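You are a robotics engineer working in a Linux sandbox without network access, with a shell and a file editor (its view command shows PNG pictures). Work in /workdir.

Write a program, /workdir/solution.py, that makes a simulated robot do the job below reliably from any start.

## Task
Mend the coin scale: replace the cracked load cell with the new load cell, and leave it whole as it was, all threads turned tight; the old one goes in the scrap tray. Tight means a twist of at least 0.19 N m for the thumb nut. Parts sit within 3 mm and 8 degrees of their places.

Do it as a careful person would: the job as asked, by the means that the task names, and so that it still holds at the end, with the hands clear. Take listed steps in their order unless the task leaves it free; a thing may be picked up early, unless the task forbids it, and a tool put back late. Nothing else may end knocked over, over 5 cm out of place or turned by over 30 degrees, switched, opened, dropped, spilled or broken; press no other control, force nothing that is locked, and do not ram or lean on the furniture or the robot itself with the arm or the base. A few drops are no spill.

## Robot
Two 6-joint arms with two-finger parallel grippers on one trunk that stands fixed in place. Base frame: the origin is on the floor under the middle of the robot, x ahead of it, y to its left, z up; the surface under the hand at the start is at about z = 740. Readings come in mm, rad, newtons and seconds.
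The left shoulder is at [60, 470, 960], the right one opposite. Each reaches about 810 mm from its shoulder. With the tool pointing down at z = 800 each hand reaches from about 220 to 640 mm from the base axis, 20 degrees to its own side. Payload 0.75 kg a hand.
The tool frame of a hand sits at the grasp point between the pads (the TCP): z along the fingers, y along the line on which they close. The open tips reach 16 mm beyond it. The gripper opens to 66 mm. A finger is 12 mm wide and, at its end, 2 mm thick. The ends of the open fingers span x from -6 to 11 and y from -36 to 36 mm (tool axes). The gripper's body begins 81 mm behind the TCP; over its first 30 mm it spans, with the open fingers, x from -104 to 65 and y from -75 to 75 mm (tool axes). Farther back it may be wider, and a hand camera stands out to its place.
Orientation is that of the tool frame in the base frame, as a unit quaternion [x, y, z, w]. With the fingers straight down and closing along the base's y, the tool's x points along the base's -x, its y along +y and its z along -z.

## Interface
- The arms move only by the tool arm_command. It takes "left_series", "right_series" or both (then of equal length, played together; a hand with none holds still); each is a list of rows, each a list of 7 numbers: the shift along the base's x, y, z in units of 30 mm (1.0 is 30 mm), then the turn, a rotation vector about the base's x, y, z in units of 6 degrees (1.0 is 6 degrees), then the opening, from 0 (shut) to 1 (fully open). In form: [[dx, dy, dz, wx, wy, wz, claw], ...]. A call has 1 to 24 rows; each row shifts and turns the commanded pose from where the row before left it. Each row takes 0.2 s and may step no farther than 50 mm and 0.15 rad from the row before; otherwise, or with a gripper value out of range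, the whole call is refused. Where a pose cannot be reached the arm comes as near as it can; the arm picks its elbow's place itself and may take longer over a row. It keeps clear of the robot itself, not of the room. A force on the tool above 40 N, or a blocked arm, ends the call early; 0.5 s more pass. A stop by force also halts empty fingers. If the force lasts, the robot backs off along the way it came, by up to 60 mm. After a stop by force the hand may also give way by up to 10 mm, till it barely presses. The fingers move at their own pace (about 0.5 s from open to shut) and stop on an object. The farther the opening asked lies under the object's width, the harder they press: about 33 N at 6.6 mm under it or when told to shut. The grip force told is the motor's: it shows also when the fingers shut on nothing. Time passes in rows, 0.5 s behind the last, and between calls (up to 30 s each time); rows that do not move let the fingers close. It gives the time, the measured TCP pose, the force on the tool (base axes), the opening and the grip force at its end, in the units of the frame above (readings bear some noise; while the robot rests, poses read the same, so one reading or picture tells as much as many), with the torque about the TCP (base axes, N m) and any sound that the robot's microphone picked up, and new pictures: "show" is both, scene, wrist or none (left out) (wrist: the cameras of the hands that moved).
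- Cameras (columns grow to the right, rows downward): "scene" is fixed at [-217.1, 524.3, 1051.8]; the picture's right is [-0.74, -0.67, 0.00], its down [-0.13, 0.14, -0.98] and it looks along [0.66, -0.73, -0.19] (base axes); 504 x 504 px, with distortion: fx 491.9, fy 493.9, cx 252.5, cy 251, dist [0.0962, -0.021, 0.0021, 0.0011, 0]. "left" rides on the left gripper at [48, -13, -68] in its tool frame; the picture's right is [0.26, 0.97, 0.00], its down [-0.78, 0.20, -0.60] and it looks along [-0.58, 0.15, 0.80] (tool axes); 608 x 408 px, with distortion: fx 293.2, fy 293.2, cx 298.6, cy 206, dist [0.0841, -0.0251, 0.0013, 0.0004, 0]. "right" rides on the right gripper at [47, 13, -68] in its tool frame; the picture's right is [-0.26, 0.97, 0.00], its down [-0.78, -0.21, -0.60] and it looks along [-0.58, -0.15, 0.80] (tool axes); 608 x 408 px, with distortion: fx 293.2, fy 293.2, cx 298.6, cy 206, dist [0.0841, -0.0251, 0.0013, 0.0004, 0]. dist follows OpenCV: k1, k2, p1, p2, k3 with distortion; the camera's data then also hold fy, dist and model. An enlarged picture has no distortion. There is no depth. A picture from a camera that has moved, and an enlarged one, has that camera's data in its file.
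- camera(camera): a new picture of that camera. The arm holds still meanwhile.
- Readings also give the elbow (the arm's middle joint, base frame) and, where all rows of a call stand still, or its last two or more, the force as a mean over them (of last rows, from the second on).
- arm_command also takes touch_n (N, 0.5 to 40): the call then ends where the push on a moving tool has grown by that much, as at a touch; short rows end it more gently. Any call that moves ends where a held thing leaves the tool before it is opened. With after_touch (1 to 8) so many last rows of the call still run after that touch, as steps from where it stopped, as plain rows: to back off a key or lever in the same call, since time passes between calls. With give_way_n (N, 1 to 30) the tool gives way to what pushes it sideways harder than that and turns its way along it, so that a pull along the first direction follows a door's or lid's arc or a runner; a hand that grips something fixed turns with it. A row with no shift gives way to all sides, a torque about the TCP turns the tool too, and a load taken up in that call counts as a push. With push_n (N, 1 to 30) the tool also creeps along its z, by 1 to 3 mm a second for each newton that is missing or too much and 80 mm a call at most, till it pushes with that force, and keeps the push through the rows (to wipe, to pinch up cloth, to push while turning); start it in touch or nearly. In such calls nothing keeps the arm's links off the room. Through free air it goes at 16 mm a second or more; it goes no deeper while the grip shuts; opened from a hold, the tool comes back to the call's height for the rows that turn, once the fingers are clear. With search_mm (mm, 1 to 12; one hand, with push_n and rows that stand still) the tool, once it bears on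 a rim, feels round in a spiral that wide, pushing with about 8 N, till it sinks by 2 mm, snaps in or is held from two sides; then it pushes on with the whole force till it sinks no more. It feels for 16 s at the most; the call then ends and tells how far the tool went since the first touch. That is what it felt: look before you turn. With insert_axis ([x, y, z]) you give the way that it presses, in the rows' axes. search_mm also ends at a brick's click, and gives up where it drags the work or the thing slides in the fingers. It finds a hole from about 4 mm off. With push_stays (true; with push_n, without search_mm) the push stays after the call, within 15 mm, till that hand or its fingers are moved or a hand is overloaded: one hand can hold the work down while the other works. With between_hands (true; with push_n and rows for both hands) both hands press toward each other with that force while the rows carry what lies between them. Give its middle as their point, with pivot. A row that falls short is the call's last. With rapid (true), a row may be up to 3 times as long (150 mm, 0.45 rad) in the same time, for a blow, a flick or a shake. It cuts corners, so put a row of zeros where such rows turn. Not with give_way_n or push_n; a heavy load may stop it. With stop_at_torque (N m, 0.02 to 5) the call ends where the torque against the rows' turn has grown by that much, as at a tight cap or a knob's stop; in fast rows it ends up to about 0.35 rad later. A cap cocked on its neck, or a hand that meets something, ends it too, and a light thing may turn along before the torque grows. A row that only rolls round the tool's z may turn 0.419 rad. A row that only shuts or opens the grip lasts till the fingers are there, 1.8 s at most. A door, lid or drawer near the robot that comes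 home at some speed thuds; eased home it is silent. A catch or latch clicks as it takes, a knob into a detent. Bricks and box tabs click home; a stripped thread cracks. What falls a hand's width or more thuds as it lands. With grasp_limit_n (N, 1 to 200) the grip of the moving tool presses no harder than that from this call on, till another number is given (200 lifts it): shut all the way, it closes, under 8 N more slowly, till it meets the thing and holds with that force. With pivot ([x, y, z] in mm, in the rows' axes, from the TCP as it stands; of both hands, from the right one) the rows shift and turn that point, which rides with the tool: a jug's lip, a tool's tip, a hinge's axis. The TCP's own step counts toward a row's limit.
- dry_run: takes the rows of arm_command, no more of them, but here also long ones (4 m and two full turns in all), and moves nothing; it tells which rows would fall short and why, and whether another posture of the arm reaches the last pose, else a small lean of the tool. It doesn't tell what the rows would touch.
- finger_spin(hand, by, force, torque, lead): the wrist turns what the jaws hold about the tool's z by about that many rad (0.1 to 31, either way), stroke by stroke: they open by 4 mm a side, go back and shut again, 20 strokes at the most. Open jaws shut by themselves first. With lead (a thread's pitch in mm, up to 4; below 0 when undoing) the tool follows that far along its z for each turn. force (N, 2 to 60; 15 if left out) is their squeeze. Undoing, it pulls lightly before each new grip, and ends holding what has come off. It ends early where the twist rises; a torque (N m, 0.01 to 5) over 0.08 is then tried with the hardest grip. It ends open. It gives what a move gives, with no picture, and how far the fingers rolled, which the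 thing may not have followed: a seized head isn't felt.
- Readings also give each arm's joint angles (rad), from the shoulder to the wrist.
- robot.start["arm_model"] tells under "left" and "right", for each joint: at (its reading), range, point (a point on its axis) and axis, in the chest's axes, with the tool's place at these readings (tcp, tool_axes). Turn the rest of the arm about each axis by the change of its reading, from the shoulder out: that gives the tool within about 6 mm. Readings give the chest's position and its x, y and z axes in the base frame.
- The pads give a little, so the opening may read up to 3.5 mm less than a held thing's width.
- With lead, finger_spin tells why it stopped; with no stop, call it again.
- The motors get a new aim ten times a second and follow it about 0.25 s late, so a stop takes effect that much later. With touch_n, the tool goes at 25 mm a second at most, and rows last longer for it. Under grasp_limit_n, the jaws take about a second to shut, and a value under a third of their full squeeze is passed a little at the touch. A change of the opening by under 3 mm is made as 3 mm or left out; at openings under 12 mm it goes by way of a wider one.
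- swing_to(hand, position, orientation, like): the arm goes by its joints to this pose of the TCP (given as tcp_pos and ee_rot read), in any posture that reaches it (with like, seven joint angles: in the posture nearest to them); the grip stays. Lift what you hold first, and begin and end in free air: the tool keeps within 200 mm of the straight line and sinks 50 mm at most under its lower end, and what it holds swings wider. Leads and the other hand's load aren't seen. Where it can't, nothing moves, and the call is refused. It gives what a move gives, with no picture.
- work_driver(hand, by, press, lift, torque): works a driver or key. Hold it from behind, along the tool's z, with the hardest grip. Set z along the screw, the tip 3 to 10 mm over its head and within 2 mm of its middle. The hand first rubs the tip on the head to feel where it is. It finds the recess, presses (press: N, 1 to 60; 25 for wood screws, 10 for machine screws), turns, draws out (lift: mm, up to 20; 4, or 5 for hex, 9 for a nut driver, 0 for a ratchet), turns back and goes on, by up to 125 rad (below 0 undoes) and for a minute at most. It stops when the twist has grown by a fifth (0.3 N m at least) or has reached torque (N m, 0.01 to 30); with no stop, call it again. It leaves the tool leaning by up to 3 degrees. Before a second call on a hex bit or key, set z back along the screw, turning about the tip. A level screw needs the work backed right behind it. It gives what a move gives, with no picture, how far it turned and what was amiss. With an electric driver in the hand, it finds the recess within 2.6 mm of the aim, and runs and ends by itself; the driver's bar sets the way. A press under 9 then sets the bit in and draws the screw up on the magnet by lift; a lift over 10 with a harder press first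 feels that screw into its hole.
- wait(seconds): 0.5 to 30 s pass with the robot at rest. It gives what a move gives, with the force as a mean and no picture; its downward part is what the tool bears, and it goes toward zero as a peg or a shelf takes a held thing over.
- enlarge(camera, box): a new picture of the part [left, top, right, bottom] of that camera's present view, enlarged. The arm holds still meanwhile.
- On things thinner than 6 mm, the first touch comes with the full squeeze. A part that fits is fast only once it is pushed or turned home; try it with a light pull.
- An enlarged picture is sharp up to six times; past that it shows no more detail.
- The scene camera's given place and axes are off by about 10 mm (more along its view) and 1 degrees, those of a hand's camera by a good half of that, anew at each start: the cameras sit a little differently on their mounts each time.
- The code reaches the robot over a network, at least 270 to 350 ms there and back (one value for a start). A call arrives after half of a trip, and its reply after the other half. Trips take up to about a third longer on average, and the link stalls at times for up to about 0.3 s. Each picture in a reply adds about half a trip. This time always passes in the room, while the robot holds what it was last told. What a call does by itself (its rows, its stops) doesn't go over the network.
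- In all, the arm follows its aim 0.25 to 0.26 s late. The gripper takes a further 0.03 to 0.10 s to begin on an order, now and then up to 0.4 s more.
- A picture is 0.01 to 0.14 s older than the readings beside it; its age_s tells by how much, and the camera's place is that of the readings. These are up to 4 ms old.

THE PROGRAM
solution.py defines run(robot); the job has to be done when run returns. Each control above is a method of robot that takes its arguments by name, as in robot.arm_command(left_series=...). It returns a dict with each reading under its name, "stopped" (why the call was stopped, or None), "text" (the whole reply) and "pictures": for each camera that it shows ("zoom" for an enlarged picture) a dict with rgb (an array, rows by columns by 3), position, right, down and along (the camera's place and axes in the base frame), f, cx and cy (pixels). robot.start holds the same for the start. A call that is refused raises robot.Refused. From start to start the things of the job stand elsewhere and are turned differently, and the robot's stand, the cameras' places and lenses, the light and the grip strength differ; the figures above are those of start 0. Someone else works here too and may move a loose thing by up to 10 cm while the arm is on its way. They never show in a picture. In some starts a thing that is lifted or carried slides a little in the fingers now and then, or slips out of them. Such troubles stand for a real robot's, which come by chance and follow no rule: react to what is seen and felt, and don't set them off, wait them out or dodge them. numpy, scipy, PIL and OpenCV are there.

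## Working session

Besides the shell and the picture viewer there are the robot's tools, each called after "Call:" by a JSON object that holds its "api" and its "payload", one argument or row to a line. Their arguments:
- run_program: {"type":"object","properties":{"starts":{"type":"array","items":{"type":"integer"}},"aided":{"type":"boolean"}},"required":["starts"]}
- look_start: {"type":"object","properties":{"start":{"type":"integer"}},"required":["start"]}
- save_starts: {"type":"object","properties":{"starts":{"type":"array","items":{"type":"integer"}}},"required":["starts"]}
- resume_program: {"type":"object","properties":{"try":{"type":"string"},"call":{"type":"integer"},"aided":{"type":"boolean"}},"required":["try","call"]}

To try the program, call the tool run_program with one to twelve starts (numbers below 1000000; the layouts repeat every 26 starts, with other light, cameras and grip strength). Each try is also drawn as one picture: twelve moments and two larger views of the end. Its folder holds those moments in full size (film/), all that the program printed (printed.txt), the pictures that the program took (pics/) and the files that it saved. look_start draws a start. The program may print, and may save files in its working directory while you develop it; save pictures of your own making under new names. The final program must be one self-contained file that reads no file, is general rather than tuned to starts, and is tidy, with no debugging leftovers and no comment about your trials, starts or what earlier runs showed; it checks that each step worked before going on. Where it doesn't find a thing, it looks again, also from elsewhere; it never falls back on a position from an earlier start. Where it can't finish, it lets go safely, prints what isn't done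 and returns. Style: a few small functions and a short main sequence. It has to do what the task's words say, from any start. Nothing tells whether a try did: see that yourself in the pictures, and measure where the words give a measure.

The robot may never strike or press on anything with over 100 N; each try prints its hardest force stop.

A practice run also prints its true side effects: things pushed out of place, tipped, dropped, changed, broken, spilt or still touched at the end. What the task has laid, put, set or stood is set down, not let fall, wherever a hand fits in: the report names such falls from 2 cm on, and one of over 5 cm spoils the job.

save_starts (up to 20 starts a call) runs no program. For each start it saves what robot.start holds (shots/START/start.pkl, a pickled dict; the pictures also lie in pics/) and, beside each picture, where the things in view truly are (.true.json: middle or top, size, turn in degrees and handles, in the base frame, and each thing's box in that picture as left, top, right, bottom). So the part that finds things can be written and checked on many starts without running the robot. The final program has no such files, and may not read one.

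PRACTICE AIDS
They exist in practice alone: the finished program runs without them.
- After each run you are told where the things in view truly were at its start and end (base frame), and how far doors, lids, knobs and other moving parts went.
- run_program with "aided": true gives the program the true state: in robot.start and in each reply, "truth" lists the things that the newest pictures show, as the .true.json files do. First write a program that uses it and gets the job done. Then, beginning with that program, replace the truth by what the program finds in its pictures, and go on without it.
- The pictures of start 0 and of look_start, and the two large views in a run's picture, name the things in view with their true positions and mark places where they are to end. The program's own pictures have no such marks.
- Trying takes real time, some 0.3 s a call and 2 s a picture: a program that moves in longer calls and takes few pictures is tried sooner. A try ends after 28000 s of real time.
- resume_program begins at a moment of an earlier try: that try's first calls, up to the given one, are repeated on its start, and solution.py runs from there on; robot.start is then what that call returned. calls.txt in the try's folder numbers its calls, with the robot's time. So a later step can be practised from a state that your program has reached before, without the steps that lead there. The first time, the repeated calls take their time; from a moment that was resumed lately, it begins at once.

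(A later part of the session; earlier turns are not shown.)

```bash
cd /workdir; ls; ls src old tools exp; wc -l src/*; cat tools/build.py; cat tools/lg.sh; cat tools/fakes.sh
```

```text
dev
exp
old
pics
runs
shots
solution.py
src
start0
tmp
tools
exp:
e1.py
e10.py
e11.py
e12.py
e13.py
e14.py
e15.py
e2.py
e3.py
e4.py
e5.py
e6.py
e7.py
e8.py
e9.py
kin.py
lib0.py
lib1.py

old:
src0
src_a
src_b
src_c
src_d
src_e
src_f
src_g
src_h
src_i
src_j
src_k

src:
10_geometry.py
20_models.py
30_photo.py
40_arm.py
50_bench.py
60_skills.py
70_nuts.py
80_main.py

tools:
build.py
dev.py
disc.py
fake.py
fakes.sh
landmc.py
last.py
lg.sh
mk.py
moves.py
plancheck.py
pmodel.py
runlib.py
sheet.py
show.py
sub.py
table.py
tile.py
  167 src/10_geometry.py
   49 src/20_models.py
  206 src/30_photo.py
  251 src/40_arm.py
  313 src/50_bench.py
  393 src/60_skills.py
  144 src/70_nuts.py
  110 src/80_main.py
 1633 total
"""build.py [exp.py] [run tag]  -> solution.py; without arguments the final program"""
import sys,glob,pickle,zlib,base64
parts=[open(f).read().strip('\n') for f in sorted(glob.glob('/workdir/src/*.py'))]
if len(sys.argv)>1:
    parts.append(open('/workdir/dev/log.py').read())
    if len(sys.argv)>2:
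        L=pickle.load(open(sorted(glob.glob(f'/workdir/runs/{sys.argv[2]}*'))[0]+'/log.pkl','rb'))
        e=[e for e in L if e['kind']=='snap' and e['tag']==sys.argv[3]][-1]
        parts.append('BLOB=%r'%base64.b64encode(zlib.compress(pickle.dumps(e['state']))));print('resume at call',e['call']);parts.insert(-2,parts.pop()+';TAG=%r'%sys.argv[3])
    parts.append(open(sys.argv[1]).read())
open('/workdir/solution.py','w').write('\n\n\n'.join(parts)+'\n')
compile(open('/workdir/solution.py').read(),'s','exec')
#!/bin/bash
# lg.sh RUN_startN a b [width]
awk -v a=$2 -v b=$3 '{n=substr($1,2)+0; if(n>=a && n<=b) print}' /workdir/runs/$1*/log.txt | sed 's/  */ /g;s/\[ /[/g;s/ \]/]/g' | cut -c1-${4:-200}
#!/bin/bash
cd /workdir; export OMP_NUM_THREADS=1 OPENBLAS_NUM_THREADS=1
printf '%s\n' "$@" | timeout 570 xargs -P2 -n1 python3 tools/fake.py 2>&1 | sed 's/array//g;s/np.float64//g;s/  */ /g' | grep -v '^$'
```

```bash
cd /workdir; cat src/80_main.py; cat src/70_nuts.py
```

```text
# ---------------------------------------------------------------- the steps of the job

def on_stud(nut):
    return norm(gap(nut.seat, nut.pose)[:2]) < 3 and nut.pose[2, 3] < STUD_TOP and tilt_of(nut.pose) < 15


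def put_aside(bench, thing):
    if thing.height(thing.pose) > 8 or BASE.touches(thing.shape, thing.pose, 10):
        bring(bench, thing, parking(bench, thing, [yaw_of(thing.seat)]))


def unscrew(bench, nut):
    if not on_stud(nut):
        return put_aside(bench, nut)
    spinner = Spinner(bench, nut)
    spinner.undo()
    park(bench, spinner.arm, nut, spinner.middle + np.array([0, -60, 60]))


def in_tray(bench, cell):
    x, y, z = np.abs(carry(inv(levelled(bench.tray.pose)) @ cell.pose, CELL.corners[0])).max(0)
    return x < 50 and y < 95 and z < 42


def scrap(bench, cell):
    if not in_tray(bench, cell):
        bring(bench, cell, [(0, levelled(bench.tray.pose) @ IN_TRAY @ at(yaw=yaw) @ rest)
                            for yaw, rest in product((0, 180), cell.resting(UPRIGHT + TOPPLED))], lay_in_tray)
    if not in_tray(bench, cell):
        raise Trouble(f'the {cell.name} does not lie in the tray')


def refit(bench, thing):
    if not thing.sits:
        bring(bench, thing, [(0, thing.seat)], seat_on)
    thing.snug()


def screw_on(bench, nut):
    spinner = Spinner(bench, nut)
    if not on_stud(nut):
        spinner.put_on()
    spinner.run_down()


def tighten(bench, *nuts):
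    """Tighten the nuts in turn, till one stays put after the other's turn."""
    spinners = [Spinner(bench, nut) for nut in nuts]
    spinners[0].tighten(SNUG)
    for count in range(1, 7):
        if spinners[count % 2].tighten(TIGHT) < 35 and count > 1:
            break
    if any(abs(spinner.height) > 2.2 for spinner in spinners):
        raise Trouble('the thumb nuts do not sit tight on the plate')
    for nut in nuts:
        nut.seated = True


def lift_off(arm):
    """Open the fingers a little and draw them up."""
    arm.move(raised(arm.now, 30), pace=15, opening=arm.width + 10)


def attempt(bench, step, *things):
    """Do a step; after a trouble, empty the hands, find what is lost and do it again."""
    for count in range(6):
        try:
            for arm in bench.arms if count else ():
                for thing in bench.load(arm):
                    draw_up(bench, arm, thing, 15)
                    park(bench, arm, thing)
                    thing.lost = True
                if arm.now[2, 3] < 130:
                    lift_off(arm)
            for thing in bench.things:
                if thing.lost:
                    search(bench, thing)
            return step(bench, *things)
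        except Trouble as trouble:
            print(f'Trouble: {trouble}.')
    raise Trouble('a step keeps failing')


def withdraw(bench):
    """Set down whatever is still held, and take the hands clear."""
    for arm in bench.arms:
        if bench.load(arm):
            arm.move(raised(arm.now, -carry(arm.now, hand_points(bench, arm))[:, 2].min()), pace=5, touch_n=8)
            lift_off(arm)
        rest(arm)


def run(robot):
    bench = Bench(robot)
    near, far = bench.nuts
    steps = [('take off the scoop', put_aside, bench.scoop), ('take off the carrier', put_aside, bench.carrier),
             ('undo one nut', unscrew, near), ('undo the other nut', unscrew, far),
             ('take off the plate', put_aside, bench.plate), ('scrap the cracked cell', scrap, bench.old),
             ('fit the new cell', refit, bench.new), ('fit the plate', refit, bench.plate),
             ('screw on one nut', screw_on, far), ('screw on the other nut', screw_on, near),
             ('tighten the nuts', tighten, near, far), ('fit the carrier', refit, bench.carrier),
             ('fit the scoop', refit, bench.scoop)]
    try:
        survey(bench)
        while steps:
            attempt(bench, *steps[0][1:])
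            del steps[0]
    except (Trouble, robot.Refused) as trouble:
        print(f'Stopped: {trouble}. Not done:', ', '.join(step[0] for step in steps))
    withdraw(bench)
# ---------------------------------------------------------------- turning the nuts

# Torques (N m): for the first nut alone, for both, and what the joints' friction adds to a reading.
SNUG, TIGHT, FRICTION = 0.15, 0.28, 0.12


class Spinner:
    """Turns a nut on its stud, stroke by stroke, with the arm and the lean that allow the longest strokes."""

    def __init__(self, bench, nut):
        self.bench, self.nut, self.yaw, best = bench, nut, None, -np.inf
        for lean, arm in product((0, 8, 14, 20, 26), bench.arms):
            grip = grip_on(nut, 0, 0, lean)
            if best < 330 - 3 * lean:
                fine = ''.join('01'[int(grip_cost(bench, arm, nut, grip, nut.seat @ at(yaw=yaw)) < 2.5)]
                               for yaw in range(0, 360, 10)) * 2
                run = max(fine.split('0'), key=len)
                span = min(10 * len(run) - 10, 320)
                if span >= 40 and span - 3 * lean > best:
                    best, self.arm, self.grip, self.span, self.lean = span - 3 * lean, arm, grip, span, lean
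                    self.middle = 10 * fine.index(run) + 5 * len(run) - 5
        if best == -np.inf:
            raise Trouble('neither hand can turn the thumb nut')

    @property
    def height(self):
        return self.nut.pose[2, 3] - self.nut.seat[2, 3]

    def hand(self, yaw):
        return self.nut.seat @ at(0, 0, self.height, yaw) @ self.grip

    def swing(self, angle, step, down=0, **options):
        """Turn the hand about the stud, in steps of that many degrees; gives the reason for a stop."""
        arm, path = self.arm, [self.arm.q]
        off = np.clip(gap(self.hand(self.yaw), arm.now)[2], -1.5, 2)
        for t in np.linspace(0, 1, int(abs(angle) / step) + 2)[1:]:
            goal = raised(self.hand(self.yaw + t * angle), off - down * min(1, 4 * t))
            path.append(arm.solve(goal) if self.lean else arm.solve_fine(goal))
        stop = arm.follow(path[1:], free=bool(options.get('opening')), **options)
        done = norm(np.array(path) - arm.q, axis=1).argmin() / (len(path) - 1)
        self.yaw += done * angle
        self.yaw += yaw_of(arm.now @ inv(self.hand(self.yaw)))
        self.bench.jolt(0.4)
        return stop

    def spot(self, photo):
        """See how high the nut stands over its seat; tells whether it is on its stud."""
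        if not self.bench.spot(self.arm, photo, self.nut, self.nut.pose, ON_STUD):
            return False
        self.nut.pose = raised(self.nut.seat, self.height)
        return True

    def measure(self, photo):
        if not self.spot(photo):
            self.nut.lose('is not on its stud')

    def regrip(self, start):
        """Bring the open fingers round the nut, at the yaw where a stroke starts."""
        if self.yaw is None:
            self.nut.pose, self.nut.seated = raised(self.nut.seat, self.height), False
            reach_for(self.bench, self.arm, self.nut, at(yaw=start) @ self.grip, self.measure)
        else:
            self.swing(start - self.yaw, 12 if self.lean else 24, opening=self.nut.width + 12)
            self.measure(self.bench.look(self.arm))
            self.arm.trim(self.hand(start), 1.6, 2)
        self.yaw = start

    def stroke(self, angle, step, down, torque):
        """Grip the nut and turn it clockwise; tells whether it has stood up to that torque."""
        self.arm.open(0)
        check_grip(self.arm, self.nut)
        stop = self.swing(-angle, step, down, stop_at_torque=torque)
        return 'torque' in stop if stop else self.arm.twist > torque + FRICTION

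    def leave(self):
        self.arm.move(above(self.nut, self.arm.now, 10), pace=12, opening=self.nut.width + 12)
        self.measure(self.bench.look(self.arm))
        self.yaw = None

    def undo(self):
        """Turn the nut off its thread and lift it off the stud."""
        turns = self.height / PITCH
        for _ in range(4 + 3600 // self.span):
            self.regrip(self.middle - self.span / 2)
            if turns < THREAD - 0.5:
                turns = np.clip(turns, self.height / PITCH - 0.7, self.height / PITCH + 0.7)
            end = self.yaw + min(self.span, 360 * (THREAD + 0.6 - turns))
            turns += (end - self.yaw) / 360
            if self.height < 0.8:
                self.swing(30, 5, opening=0)
            self.swing(end - self.yaw, 9 if self.lean else 24, 1.5 * (turns > THREAD - 0.5),
                       opening=0 if self.arm.opening else None)
            check_grip(self.arm, self.nut)
            if turns > THREAD - 0.4 and (not self.spot(self.bench.look(self.arm)) or turns > THREAD + 0.5
                                         or self.height > THREAD + 1.3):
                self.nut.pose = self.nut.pose @ at(yaw=self.yaw)
                return lift(self.bench, self.arm, self.nut)
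        raise Trouble('the thumb nut did not come undone')

    def fetch(self, yaw):
        """Take the loose nut with the grip that turns it, near that yaw; where it lies badly, move it first."""
        bench, arm, nut = self.bench, self.arm, self.nut
        for _ in range(3):
            places = [(abs(turn) / 200, at(*nut.pose[:3, 3], yaw - turn)) for turn in range(-40, 320, 20)]
            place = best_place(bench, arm, nut, self.grip, places)[1]
            if place is not None and tilt_of(nut.pose) < 10:
                nut.pose = place
                return take(bench, arm, nut, self.grip)
            place = best_place(bench, arm, nut, self.grip, parking(bench, nut, [self.middle]))[1]
            bring(bench, nut, [(0, place)] if place is not None else [])
        nut.lose('does not lie where it can be taken')

    def put_on(self):
        """Set the nut on its stud, and start it on the thread with the same grip."""
        bench, arm, nut, start = self.bench, self.arm, self.nut, self.middle + self.span / 2
        self.fetch(start)
        seat = nut.seat @ at(0, 0, THREAD, start)
        hover(bench, arm, nut, seat, nut.depth + 14)
        insert(bench, arm, nut, seat)
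        usual, self.grip = self.grip, inv(nut.pose)
        nut.pose, nut.holder, self.yaw = raised(nut.seat, THREAD), None, start
        self.swing(-self.span, 8, 3)
        self.grip = usual

    def run_down(self):
        """Turn the nut down till it is just short of the plate, which one nut alone would tip."""
        for _ in range(4 + 3600 // self.span):
            self.regrip(self.middle + self.span / 2)
            left = 360 * (self.height - 0.4) / PITCH
            if left < 70 or self.stroke(min(left, self.span), 9 if self.lean or left < 540 else 24,
                                        2.5 if self.height > THREAD - 1 else 1, TIGHT) and left < 540:
                return self.leave()
        raise Trouble('the thumb nut did not run down its thread')

    def tighten(self, torque):
        """Turn the nut till it stops the hand; gives how far it went. Each stroke asks a little less, as pads may slip."""
        angle = min(self.span, 110)
        for turned in range(0, 900, angle):
            self.regrip(self.middle + angle / 2)
            if self.stroke(angle, 5, 0.5, torque * (1 - turned / 4000)):
                turned += self.middle + angle / 2 - self.yaw
                self.leave()
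                return turned
        raise Trouble('the thumb nut did not get tight')
```

```bash
cd /workdir; ls runs | tail -30; for s in 64 82 78 81; do echo == $s; cat runs/031_start$s*/printed.txt | cut -c1-200 | head -30; done
```

```text
029_start82
029_start83
029_start84
029_start85
029_start86
029_start88
030_start87
030_start89
030_start90
030_start91
030_start92
030_start93
030_start94
030_start95
030_start96
030_start97
030_start98
030_start99
031_start64
031_start65
031_start69
031_start74
031_start78
031_start79
031_start80
031_start81
031_start82
031_start83
031_start84
031_start86
== 64
  down l want [-132.  112.   14.] 125s pose [-132.  111.   13.] up [0.   0.01 1.  ] truth [([326.0, 141.0, 762.0], 0)]
Trouble: the scoop carrier is not in the fingers.
  down l want [ -4. 160.  10.] 208s pose [ -4. 159.   9.] up [ 0.   -0.02  1.  ] truth [([454.0, 190.0, 759.0], 0)]
  down l want [ 52. 152.   6.] 314s pose [ 50. 153.   7.] up [ 0. -0.  1.] truth [([508.0, 183.0, 755.0], 0)]
ASKEW thumb nut -14 left up 1
  held width 25.0
  down l want [-116. -112.    6.] 347s pose [-119. -112.    6.] up [-0. -0.  1.] truth [([339.0, -82.0, 755.0], 0)]
  down l want [-140.  -24.   11.] 372s pose [-141.  -24.   10.] up [-0. -0.  1.] truth [([317.0, 6.0, 765.0], 0)]
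  down l want [-100.  240.    6.] 425s pose [-101.  241.    7.] up [-0.01  0.    1.  ] truth [([358.0, 271.0, 755.0], 0)]
OVERTURN left tilts 35 55
  down l want [-60. 304.  13.] 486s pose [-60. 305.  13.] up [ 0.   -1.    0.02] truth [([398.0, 334.0, 762.0], 90)]
OVERTURN left tilts 46 45
  down l want [-52. 224.   7.] 530s pose [-50. 222.   6.] up [-0. -0. -1.] truth [([408.0, 253.0, 755.0], 180)]
ASKEW thumb nut 7 left up -1
  held width 24.4
  down l want [-68. 152.   7.] 563s pose [-67. 151.   7.] up [ 0.01  0.   -1.  ] truth [([391.0, 181.0, 755.0], 180)]
RECOVER
  down l want [-108.  240.   13.] 666s pose [-111.  246.   13.] up [-0.01  1.    0.02] truth [([347.0, 276.0, 762.0], 90)]
Trouble: the thumb nut is not in the fingers.
RECOVER
  down l want [-76. 304.  13.] 806s pose [-81. 306.  12.] up [-0.    1.    0.01] truth [([377.0, 335.0, 762.0], 90)]
  down l want [-52. 224.   6.] 847s pose [-50. 222.   6.] up [-0.01 -0.01  1.  ] truth [([407.0, 253.0, 755.0], 0)]
Trouble: the thumb nut is not in the fingers.
RECOVER
fetched 939s pose [ 0.  0. 13.] up [ 0. -0. -1.] truth [([510.0, 204.0, 770.0], 0)]
  down l want [-60. 152.   6.] 951s pose [-62. 153.   6.] up [-0.   -0.01  1.  ] truth [([396.0, 183.0, 755.0], 0)]
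ASKEW scoop carrier -14 left up 1
  held width 30.2
  down l want [-68. 200.  10.] 977s pose [-69. 200.  10.] up [0.   0.03 1.  ] truth [([389.0, 230.0, 759.0], 0)]
== 82
  down r want [-132.  -40.   14.] 112s pose [-131.  -39.   12.] up [ 0.   -0.01  1.  ] truth [([376.0, -159.0, 762.0], 0)]
  down r want [  -4. -168.   10.] 138s pose [  -4. -168.    9.] up [-0.01  0.01  1.  ] truth [([504.0, -288.0, 759.0], 0)]
  down r want [  52. -160.    6.] 375s pose [  55. -160.    6.] up [-0.01 -0.01  1.  ] truth [([563.0, -279.0, 755.0], 0)]
ASKEW thumb nut 14 right up 1
  held width 25.1
  down r want [-132.  120.    6.] 403s pose [-131.  119.    7.] up [-0.    0.01  1.  ] truth [([375.0, -1.0, 755.0], 0)]
  down l want [-84. 184.  11.] 433s pose [-83. 183.  12.] up [ 0.02 -0.    1.  ] truth [([425.0, 63.0, 765.0], 0)]
OVERTURN right tilts 40 50
  down r want [  12. -320.   13.] 499s pose [  13. -320.   14.] up [ 0. -1. -0.] truth [([523.0, -439.0, 762.0], 90)]
OVERTURN right tilts 49 39
  down r want [-156.   48.    7.] 533s pose [-157.   48.    3.] up [ 0.    0.01 -1.  ] truth [([350.0, -71.0, 755.0], 180)]
ASKEW thumb nut -14 right up -1
Trouble: the thumb nut is not in the fingers.
ASKEW thumb nut -14 left up -1
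  held width 24.8
  down l want [-132.  120.    7.] 630s pose [-131.  119.    4.] up [-0.   -0.02 -1.  ] truth [([378.0, -3.0, 755.0], 180)]
RECOVER
  down l want [-100.  328.   13.] 749s pose [-100.  327.   13.] up [-0.    1.    0.03] truth [([408.0, 208.0, 762.0], 90)]
Trouble: the thumb nut is not in the fingers.
RECOVER
  down l want [-124.  232.   13.] 903s pose [-123.  239.   13.] up [-0.01  1.    0.02] truth [([384.0, 119.0, 762.0], 90)]
  down l want [-156.   64.    6.] 950s pose [-153.   61.    7.] up [-0.02  0.    1.  ] truth [([355.0, -59.0, 755.0], 0)]
  down r want [  60. -272.    6.] 990s pose [  60. -271.    6.] up [-0.  0.  1.] truth [([570.0, -389.0, 755.0], 0)]
fetched 1007s pose [ 1.  0. 16.] up [ 0.43  0.   -0.9 ] truth [([572.0, -390.0, 772.0], 0)]
  down r want [  52. -152.    6.] 1024s pose [  53. -150.    6.] up [-0.01 -0.01  1.  ] truth [([562.0, -269.0, 755.0], 0)]
ASKEW scoop carrier -14 right up 1
  held width 31.4
  down r want [-140.  112.   10.] 1047s pose [-138.  113.   10.] up [0.   0.01 1.  ] truth [([370.0, -7.0, 759.0], 0)]
== 78
  down r want [   4. -184.   14.] 121s pose [   4. -186.   13.] up [0.01 0.01 1.  ] truth [([462.0, -205.0, 762.0], 0)]
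  down r want [  -4. -280.   10.] 147s pose [  -3. -280.    9.] up [-0.01 -0.01  1.  ] truth [([455.0, -301.0, 759.0], 0)]
  down l want [ -4. 152.   6.] 333s pose [ -3. 151.   6.] up [-0.01 -0.01  1.  ] truth [([457.0, 131.0, 755.0], 0)]
ASKEW thumb nut -14 left up 1
  held width 24.8
  down l want [-116.   96.    6.] 358s pose [-118.   95.    6.] up [ 0.01 -0.01  1.  ] truth [([341.0, 76.0, 755.0], 0)]
  down l want [-140.    8.   11.] 380s pose [-142.    7.   11.] up [0. 0. 1.] truth [([317.0, -12.0, 765.0], 0)]
OVERTURN left tilts 50 39
  down l want [-44. 216.  13.] 445s pose [-47. 219.  13.] up [0.01 1.   0.01] truth [([413.0, 199.0, 762.0], 90)]
OVERTURN left tilts 45 45
  down l want [-60. 184.   7.] 477s pose [-59. 182.   3.] up [ 0.01  0.   -1.  ] truth [([401.0, 162.0, 755.0], 180)]
ASKEW thumb nut 14 left up -1
Trouble: the thumb nut is not in the fingers.
ASKEW thumb nut 14 left up -1
  held width 24.6
  down l want [-156.  112.    7.] 572s pose [-156.  111.    7.] up [-0.01  0.   -1.  ] truth [([303.0, 91.0, 755.0], 180)]
RECOVER
Trouble: the left hand cannot get to its place.
RECOVER
  down l want [-60. 208.  13.] 765s pose [-59. 207.  13.] up [ 0.01 -1.    0.01] truth [([402.0, 187.0, 762.0], 90)]
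  down l want [-60. 208.   6.] 815s pose [-58. 206.   5.] up [0.01 0.   1.  ] truth [([402.0, 187.0, 755.0], 0)]
  down l want [ -4. 152.   6.] 840s pose [ -4. 150.   7.] up [-0.   -0.01  1.  ] truth [([456.0, 130.0, 755.0], 0)]
fetched 852s pose [ 0.  0. 15.] up [ 0.23 -0.   -0.97] truth [([454.0, 130.0, 772.0], 1)]
  down l want [ -4. 152.   6.] 863s pose [ -3. 151.   6.] up [-0.01 -0.    1.  ] truth [([457.0, 131.0, 755.0], 0)]
ASKEW scoop carrier -14 right up 1
  held width 30.8
  down r want [-140.  120.   10.] 897s pose [-140.  124.   11.] up [ 0.   -0.03  1.  ] truth [([319.0, 104.0, 759.0], 0)]
== 81
  down r want [   4. -184.   14.] 122s pose [   5. -183.   13.] up [ 0. -0.  1.] truth [([463.0, -153.0, 762.0], 0)]
  down l want [-108.  128.   10.] 152s pose [-106.  127.   10.] up [-0.    0.01  1.  ] truth [([351.0, 157.0, 759.0], 0)]
  down l want [ -4. 152.   6.] 256s pose [ -4. 152.   7.] up [-0.   -0.01  1.  ] truth [([454.0, 182.0, 755.0], 0)]
ASKEW thumb nut -14 left up 1
  held width 25.5
  down l want [-148.    0.    6.] 287s pose [-144.    0.    6.] up [-0.01  0.    1.  ] truth [([315.0, 31.0, 755.0], 0)]
  down l want [-156.   88.   11.] 312s pose [-156.   87.   11.] up [-0.   -0.01  1.  ] truth [([303.0, 117.0, 765.0], 0)]
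  down l want [-68. 264.   6.] 368s pose [-70. 264.   7.] up [-0. -0.  1.] truth [([388.0, 294.0, 755.0], 0)]
OVERTURN left tilts 39 50
  down l want [-36. 248.  13.] 432s pose [-35. 249.  14.] up [-0. -1.  0.] truth [([421.0, 278.0, 762.0], 90)]
OVERTURN left tilts 45 45
  down l want [-76. 232.   7.] 472s pose [-76. 231.   3.] up [ 0. -0. -1.] truth [([382.0, 261.0, 755.0], 180)]
ASKEW thumb nut 14 left up -1
Trouble: the thumb nut is not in the fingers.
ASKEW thumb nut 14 left up -1
Trouble: the thumb nut is not in the fingers.
ASKEW thumb nut 14 left up -1
Trouble: the thumb nut is not in the fingers.
ASKEW thumb nut 14 left up -1
  held width 24.7
  down l want [-132.  -32.    7.] 682s pose [-132.  -32.    6.] up [-0.01  0.   -1.  ] truth [([325.0, -2.0, 755.0], 180)]
RECOVER
  down l want [-68. 208.  13.] 782s pose [-68. 207.  13.] up [-0.01  1.   -0.  ] truth [([390.0, 237.0, 762.0], 90)]
  down l want [-12. 264.   6.] 830s pose [-10. 264.   5.] up [ 0. -0.  1.] truth [([447.0, 293.0, 755.0], 0)]
  down l want [ -4. 152.   6.] 856s pose [ -3. 151.   6.] up [-0.  0.  1.] truth [([455.0, 181.0, 755.0], 0)]
fetched 869s pose [-0.  0. 13.] up [ 0.02  0.01 -1.  ] truth [([455.0, 181.0, 772.0], 0)]
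  down l want [ -4. 152.   6.] 880s pose [ -4. 151.   6.] up [-0.01 -0.01  1.  ] truth [([455.0, 181.0, 755.0], 0)]
ASKEW scoop carrier 14 left up 1
  held width 31.2
  down l want [-148.  -80.   10.] 906s pose [-147.  -80.    9.] up [0.   0.01 1.  ] truth [([310.0, -50.0, 759.0], 0)]
```

```bash
cd /workdir; cat src/60_skills.py
```

```text
# ---------------------------------------------------------------- planning a grip and a way

LEANS, STEEP = (0, 8, -8, 16, -16, 24, -24, 30, -30), (35, -35, 40, -40, 45, -45, 50, -50, 55, -55)


def clashes(bench, arm, T, width, but=(), tight=False):
    """Whether the hand at this pose would touch the table, a thing, the robot's stand or what stands behind."""
    for part, margin in ((fingers(min(width, 66)), 1.5 - 2.5 * tight), (PALM, 6 - 3 * tight)):
        points = carry(T, part.points)
        x, _, z = carry(inv(arm.base), points).T
        if over_ground(points).min() < 5 * min(margin, 0) or any((x < 200) & (z < 850)):
            return True
        if BEHIND.holds(points, -45 * tight):
            return True
        if any(part.touches(shape, inv(T) @ P, margin) for shape, P in bench.obstacles(but)):
            return True
    return False


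def leeway(bench, arm, thing, grip, place):
    """By how much the fingers can open round the thing at that place; 0 where they do not fit."""
    for spare in (14, 7):
        if not clashes(bench, arm, place @ grip, thing.across(grip) + spare, [thing], spare < 14):
            return spare
    return 0


def grip_on(thing, yaw, y, lean, rest=SAME):
    """The tool's pose in the thing's axes, when that lies in one of its rests."""
    T, spot = upright(0, 0, 0, yaw, lean), carry(rest @ thing.middle, (0, y, 0))
    low = thing.low if tilt_of(rest) < 45 else max(1.5, spot[2] - 6)
    return inv(rest) @ at(*(spot - carry(T, (0, 0, 12)))[:2], low - carry(T, FINGER[:2])[:, 2].min()) @ T


def grips_on(thing, start, leans, roll):
    """The (cost, grip) that suit a thing as it lies at start; roll tips one finger up."""
    rest = max(thing.resting(UPRIGHT + TOPPLED + ON_END), key=lambda T: T[2, :3] @ start[2, :3])
    for lean, (cost, yaw, y), turn in product(leans, thing.holds, (0, 90) if abs(rest[2, 1]) > 0.5 else (0,)):
        grip = grip_on(thing, yaw + turn, y, lean, rest)
        if thing.face(grip[:3, 1]) @ grip[:3, 1] > 0.99:
            grip = grip @ pose((0, 0, 12), (roll, 0, 0)) @ at(z=-12 - abs(roll) * (thing.across(grip) / 115 - 0.08))
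            T = start @ grip
            yield cost + (180 - tilt_of(T)) / 10 + 5 * abs(T[2, 1]), grip


def grip_cost(bench, arm, thing, grip, place):
    """What it costs to hold the thing at a place, and above it: more where that keeps failing, inf where it cannot be."""
    T = place @ grip
    if T[2, 2] > -0.55 or abs(T[2, 1]) > 0.6:
        return np.inf
    strain = arm.strain(raised(T, min(45, max(20, 88 - place[2, 3]))))
    if strain == np.inf or arm.room(arm.solve(T)) < 0.07:
        return np.inf
    failures = sum(norm(gap(T, tried)) < 12 for tried in bench.tried)
    return strain + 6 * (failures // 2) + {14: 0, 7: 5, 0: np.inf}[leeway(bench, arm, thing, grip, place)]


def best_place(bench, arm, thing, grip, places, limit=np.inf):
    """The cheapest (cost, pose) of the places, given alike, for this grip; its cost has to stay under limit."""
    best = np.inf, None
    for extra, place in sorted(places, key=lambda p: p[0]):
        if extra >= min(limit, best[0]):
            break
        best = min(best, (extra + grip_cost(bench, arm, thing, grip, place), place), key=lambda p: p[0])
    return best


def plan(bench, thing, start, places, leans=LEANS, roll=0):
    """The best (cost, arm, grip, place) to take a thing from start to one of the places."""
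    best, least = (np.inf, None, None, None), min((cost for cost, _ in places), default=np.inf)
    for (cost, grip), arm in product(sorted(grips_on(thing, start, leans, roll), key=lambda g: g[0]), bench.arms):
        if cost + least < best[0]:
            cost += grip_cost(bench, arm, thing, grip, start)
        if cost + least < best[0]:
            extra, place = best_place(bench, arm, thing, grip, places, best[0] - cost)
            best = min(best, (cost + extra, arm, grip, place), key=lambda p: p[0])
    return best


def free_places(bench, thing, yaws, turns=UPRIGHT):
    """The poses on the board, after these turns, that leave room for the thing and the fingers."""
    free, places = bench.free.astype(np.uint8), []
    for shape, P in bench.obstacles([thing]):
        cv2.fillConvexPoly(free, cv2.convexHull(bench.cells(carry(P, shape.points))[:, ::-1].copy()), 0)
    for T in (at(yaw=yaw) @ rest for yaw, rest in product(yaws, thing.resting(turns))):
        half = np.abs(carry(T, thing.shape.points)[:, :2]).max(0)
        size = 2 * ((half + np.where(half < 29, 20, 10)) // 4).astype(int) + 1
        room = cv2.erode(free, np.ones(size, np.uint8), borderType=cv2.BORDER_CONSTANT, borderValue=0) > 0
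        places += [at(*point) @ T for point in bench.CELLS[::2, ::2][room[::2, ::2]]]
    return places


def off_middle(bench, place):
    """How far a place is from the stretch before the scale where the hands pass things on; 1 at its rim."""
    x, y, _ = place[:3, 3] - (-135, bench.arms[0].base[1, 3], 0)
    return max(abs(x) / 70, abs(y) / 160)


def parking(bench, thing, yaws, turns=UPRIGHT):
    """Free places with their cost: best close by, and out of the way."""
    return [(norm(place[:2, 3]) / 200 + 4 * (off_middle(bench, place) < 1), place)
            for place in free_places(bench, thing, yaws, turns)]


def halfway(bench, thing, turns):
    """Some free (cost, place): where the hands pass things on, and as many all over the board."""
    for yaw, turn in product(range(0, 360, 30), turns):
        places = sorted(free_places(bench, thing, [yaw], [turn]), key=lambda T: off_middle(bench, T))
        for place in places[:160:20 * len(turns)] + places[160 + yaw // 5::len(places) * len(turns) // 9 + 1]:
            yield max(0, off_middle(bench, place) - 1), place


def route(bench, thing, places):
    """A plan for the whole way, else for a part after which another grip goes on; and whether it is whole.

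    A toppled thing is stood on its end, and from there laid down upright; a cornered one is pinched askew."""
    cost, *whole = plan(bench, thing, thing.pose, places)
    if cost < 7:
        return *whole, True
    for turns, leans in ((UPRIGHT, LEANS), (ON_END, STEEP), (ON_END, LEANS), (TOPPLED, STEEP)):
        goals = places[::len(places) // 30 + 1]
        places = [(extra + plan(bench, thing, P, goals, leans)[0], P) for extra, P in halfway(bench, thing, turns)]
        places = [(onward, place) for onward, place in places if onward < np.inf]
        detour, *part = plan(bench, thing, thing.pose, places, LEANS + STEEP)
        if min(cost, detour) < np.inf:
            return (*whole, True) if cost < detour + 2 else (*part, False)
    for roll in (7, -7, 14, -14):
        cost, *part = plan(bench, thing, thing.pose, list(halfway(bench, thing, UPRIGHT + TOPPLED)), LEANS, roll)
        if cost < np.inf:
            return *part, False
    thing.lose('lies where neither hand can move it')


def hand_points(bench, arm):
    """Points on the hand and its load, in the tool's axes."""
    hand = fingers(round(max(arm.width, arm.opening)))
    return np.vstack([hand.points, *hand.corners, PALM.points] + [carry(t.pose, t.shape.points) for t in bench.load(arm)])


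def check_grip(arm, thing):
    if abs(arm.width - thing.width + 0.6) > 2.5:
        thing.lose('is not in the fingers')


def check_move(bench, arm, stop):
    """A move has to run to its end, with the load still in the hand."""
    for thing in bench.load(arm):
        check_grip(arm, thing)
    if stop:
        raise Trouble(f'the {arm.name} hand was stopped on its way')


def go(bench, arm, *goals, **options):
    check_move(bench, arm, arm.move(*goals, **options))


def arch(bench, arm, way):
    """The poses of a way, raised so that the hand and its load pass over all that lies along it."""
    boxes = np.array([(c.min(0), c.max(0)) for shape, P in bench.obstacles() for c in (carry(P, c) for c in shape.corners)])
    hand, least, heights = hand_points(bench, arm), 18 if bench.load(arm) else 38, []
    for T in way:
        points = carry(T, hand)
        over = ((points[:, None, :2] > boxes[:, 0, :2] - 20) & (points[:, None, :2] < boxes[:, 1, :2] + 20)).all(2)
        heights.append(T[2, 3] + max(0, ((over * boxes[:, 1, 2]).max(1).clip(least) + 12 - points[:, 2]).max()))
    heights = np.minimum(np.maximum.accumulate(heights), np.maximum.accumulate(heights[::-1])[::-1])
    apart = np.abs(np.subtract.outer(*[np.arange(len(way))] * 2))
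    return [raised(T, z - T[2, 3]) for T, z in zip(way, (heights - 15 * (apart - 1).clip(0)).max(1))]


def travel(bench, arm, goal):
    """Go up, across and down to a pose; slowly and low with a load."""
    for other in bench.arms:
        if other is not arm:
            rest(other)
    start, pace = arm.now, 22 if bench.load(arm) else 30
    if norm(gap(start, goal)[:2]) < 15 and norm(gap(start, goal)[3:]) < 10:
        return go(bench, arm, goal)
    way = arch(bench, arm, [start] + arm.line(start, goal, pace))
    way = arm.line(start, way[0], pace) + way[1:-1] + arm.line(way[-1], goal, pace)
    check_move(bench, arm, arm.follow([arm.solve(T) for T in way]))


# ---------------------------------------------------------------- taking and setting down

def above(thing, T, clearance):
    """The tool's pose T, drawn up along the pads till the fingertips are that far above the thing."""
    up, P = UP - T[2, 1] * T[:3, 1], thing.pose @ thing.middle
    rise = P[2, 3] + np.abs(P[2, :3]) @ thing.size / 2 + clearance - carry(T, FINGER[:2])[:, 2].min()
    return pose(up * rise / up[2]) @ T


def reach_for(bench, arm, thing, grip, spot):
    """Bring the open fingers round a thing, which spot finds anew in each picture."""
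    thing.width = thing.across(grip)
    arm.opening = min(66, thing.width + max(7, leeway(bench, arm, thing, grip, thing.pose)))
    travel(bench, arm, above(thing, thing.pose @ grip, 16))
    for clearance in (5, None):
        spot(bench.look(arm))
        goal = above(thing, thing.pose @ grip, clearance) if clearance else thing.pose @ grip
        go(bench, arm, arm.run_up(goal), goal, pace=12)
        arm.trim(goal, 2 if clearance else 1.5, 3 if clearance else 1.8)


def check_hold(bench, arm, thing):
    """See how the thing sits in the fingers now; gives the picture."""
    check_grip(arm, thing)
    photo = bench.look(arm)
    if not bench.spot(arm, photo, thing, thing.squared(), HELD, 12):
        bench.spot(arm, photo, thing, thing.squared(), SLID, 50)
    if thing.shape is NUT:
        bench.spot(arm, arm.close_up(photo, (thing.pose @ thing.middle)[:3, 3]), thing, thing.squared(), HELD, 24)
    return photo


def draw_up(bench, arm, thing, height):
    """Draw the held thing straight up; one that holds the hand back is given up."""
    goal = raised(arm.now, height)
    go(bench, arm, goal, pace=6, free=False)
    if gap(arm.now, goal)[2] > 5 and arm.push < -8:
        thing.lose('is caught')
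    check_hold(bench, arm, thing)


def lift(bench, arm, thing):
    """Take the gripped thing off whatever it sits on."""
    check_grip(arm, thing)
    thing.pose, thing.holder, thing.seated = inv(arm.now) @ thing.pose, arm, False
    thing.pose = thing.squared()
    draw_up(bench, arm, thing, thing.depth + 14)


def take(bench, arm, thing, grip):
    bench.tried.append(thing.pose @ grip)
    reach_for(bench, arm, thing, grip, lambda photo: thing.seated or bench.spot_lying(arm, photo, thing))
    arm.open(0)
    lift(bench, arm, thing)
    bench.tried.clear()


def release(bench, arm, thing):
    """Let go and back off; gives a picture from there."""
    check_grip(arm, thing)
    spare = np.clip(leeway(bench, arm, thing, inv(thing.pose), arm.now @ thing.pose), 7, 12)
    thing.pose, thing.holder = arm.now @ thing.pose, None
    arm.move(above(thing, arm.now, 14), pace=15, opening=thing.width + spare)
    return bench.look(arm)


def hover(bench, arm, thing, place, height):
    travel(bench, arm, raised(place, height) @ inv(thing.pose))
    return check_hold(bench, arm, thing)


def lower(bench, arm, thing, place):
    goal = raised(place, -3) @ inv(thing.pose)
    arm.move(arm.run_up(raised(goal, 5)), goal, pace=10, free=False)
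    bench.spot_lying(arm, release(bench, arm, thing), thing)


def set_down(bench, arm, thing, place):
    hover(bench, arm, thing, place, 30)
    if bench.free[tuple(bench.cells(carry(place, thing.shape.points)).T)].mean() < 0.8:
        raise Trouble(f'the place for the {thing.name} is taken')
    lower(bench, arm, thing, place)


def park(bench, arm, thing, yaws=(0, 180, 90, -90)):
    """Set a held thing down on a free place, upright where the grip allows."""
    for turns in (UPRIGHT, ON_END, TOPPLED):
        place = best_place(bench, arm, thing, inv(thing.pose), parking(bench, thing, yaws, turns))[1]
        if place is not None:
            return set_down(bench, arm, thing, place)
    raise Trouble(f'there is no room for the {thing.name}')


def lay_in_tray(bench, arm, thing, place):
    within = inv(levelled(bench.tray.pose)) @ place
    bench.spot_lying(arm, hover(bench, arm, thing, place, 42), bench.tray)
    place = levelled(bench.tray.pose) @ within
    go(bench, arm, raised(place, 42) @ inv(thing.pose))
    lower(bench, arm, thing, place)


def bring(bench, thing, places, put=set_down):
    """Take a thing to the best of the places, in several goes where one grip does not do."""
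    for _ in range(5):
        arm, grip, place, whole = route(bench, thing, places)
        take(bench, arm, thing, grip)
        if whole:
            return put(bench, arm, thing, place)
        set_down(bench, arm, thing, place)
    raise Trouble(f'the {thing.name} did not get to its place')


# ---------------------------------------------------------------- looking for a lost thing

def lookouts(bench, arm, point, distance):
    """Poses all round a point from which the arm's camera sees it between the open fingers."""
    back, poses = pose((0.44 * distance - 48, 0, 68 - 0.9 * distance)), []
    for yaw in range(0, 360, 30):
        poses += islice((T for T in (upright(*point, yaw, lean) @ back for lean in (-10, 5, 20, 35))
                         if arm.strain(T) < 3 and not clashes(bench, arm, raised(T, -15), 66)), 1)
    return poses


def look_round(bench, point, distance):
    """Pictures of a point from three sides, by the arm that gets round it best."""
    choices, sights = [(arm, lookouts(bench, arm, point, distance)) for arm in bench.arms], []
    arm, poses = max(choices, key=lambda choice: len(choice[1]))
    for T in sorted(poses[::max(1, len(poses) // 3)][:3], key=lambda T: arm.solve(T)[5]):
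        arm.opening = 66
        travel(bench, arm, T)
        sights.append(bench.sight(arm))
    return sights


def search(bench, thing):
    """Look for a lost thing round the place where it was, then farther and farther off, and again from close by."""
    turns = UPRIGHT if thing is bench.tray else UPRIGHT + TOPPLED + ON_END[:1]
    last = carry(thing.pose, thing.middle[:3, 3])[:2]
    for spot in [last, *sorted(product((-150, -30, 90), range(-320, 321, 160)), key=lambda spot: norm(spot - last))]:
        sights = look_round(bench, (*spot, 20), 240)
        if sights and discover(thing, sights, spot, 170, turns):
            middle, size = carry(thing.pose, thing.middle[:3, 3]), norm(thing.size)
            if discover(thing, look_round(bench, middle, 115 + 0.6 * size) or sights, middle[:2], size, turns):
                thing.lost = False
                return
    raise Trouble(f'the {thing.name} is nowhere to be seen')


# ---------------------------------------------------------------- fitting a thing on its pins, studs or peg

def off_seat(bench, arm, thing, seat):
    """See how far the held thing is beside its seat, and how far above it."""
    check_hold(bench, arm, thing)
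    off = gap(seat, arm.now @ thing.pose)
    return norm(off[:2]), off[2]


def align(bench, arm, thing, seat):
    """Bring a held thing just above the start of its way down onto its seat."""
    goal = raised(seat, thing.depth + 4) @ inv(thing.pose)
    go(bench, arm, arm.run_up(goal), goal, pace=6)
    for _ in range(4):
        check_hold(bench, arm, thing)
        if arm.trim(raised(seat, thing.depth + 4) @ inv(thing.pose), 0.7, 2.2):
            return


def engage(bench, arm, thing, seat):
    """Press the thing lightly on, and rub it round where it does not drop in; tells whether it has."""
    start = arm.now
    down = off_seat(bench, arm, thing, seat)[1] - thing.depth + 5
    tries = [[raised(start, -down * t) for t in (0.3, 0.6, 0.8, 1)]]
    for radius in (2, 4):
        spiral = zip(np.r_[np.linspace(radius / 2, radius, 15), 0], np.arange(16) * 0.85)
        tries.append([at(r * np.cos(a), r * np.sin(a), -down) @ arm.nearer(start, 1) for r, a in spiral])
    for goals in tries:
        arm.press(goals)
        beside, height = off_seat(bench, arm, thing, seat)
        if beside > 3.2 or height < thing.depth - 1.7:
            return beside < 3.2
    return False


def push_home(bench, arm, thing, seat):
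    """Slide the thing the rest of its way down; tells whether it got there."""
    for near in (2, 3.3):
        arm.move(raised(arm.now, -gap(seat, arm.now @ thing.pose)[2] - 3), pace=4, free=False)
        if off_seat(bench, arm, thing, seat)[1] < near:
            return True
    return False


def insert(bench, arm, thing, seat):
    """Set a held thing onto its seat. Each try aims nearer the shoulder, since the arm stretches as it presses."""
    for nearer in (0.6, 1.2, 1.8, 0):
        align(bench, arm, thing, arm.nearer(seat, nearer))
        if engage(bench, arm, thing, seat) and (thing.shape is NUT or push_home(bench, arm, thing, seat)):
            return
        bench.jolt(0.5)
        draw_up(bench, arm, thing, thing.depth + 12 - gap(seat, arm.now @ thing.pose)[2])
    raise Trouble(f'the {thing.name} did not go onto its seat')


def seat_on(bench, arm, thing, seat):
    """Fit a held thing on its seat, after a last look at the thing that bears it."""
    photo, under = hover(bench, arm, thing, seat, thing.depth + 16), thing.under
    if under and bench.spot(arm, photo, under, under.pose, SEATED):
        under.snug()
    insert(bench, arm, thing, thing.seat)
    if not bench.spot(arm, release(bench, arm, thing), thing, thing.seat, SEATED) or not thing.sits:
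        thing.lose('does not sit right')
```

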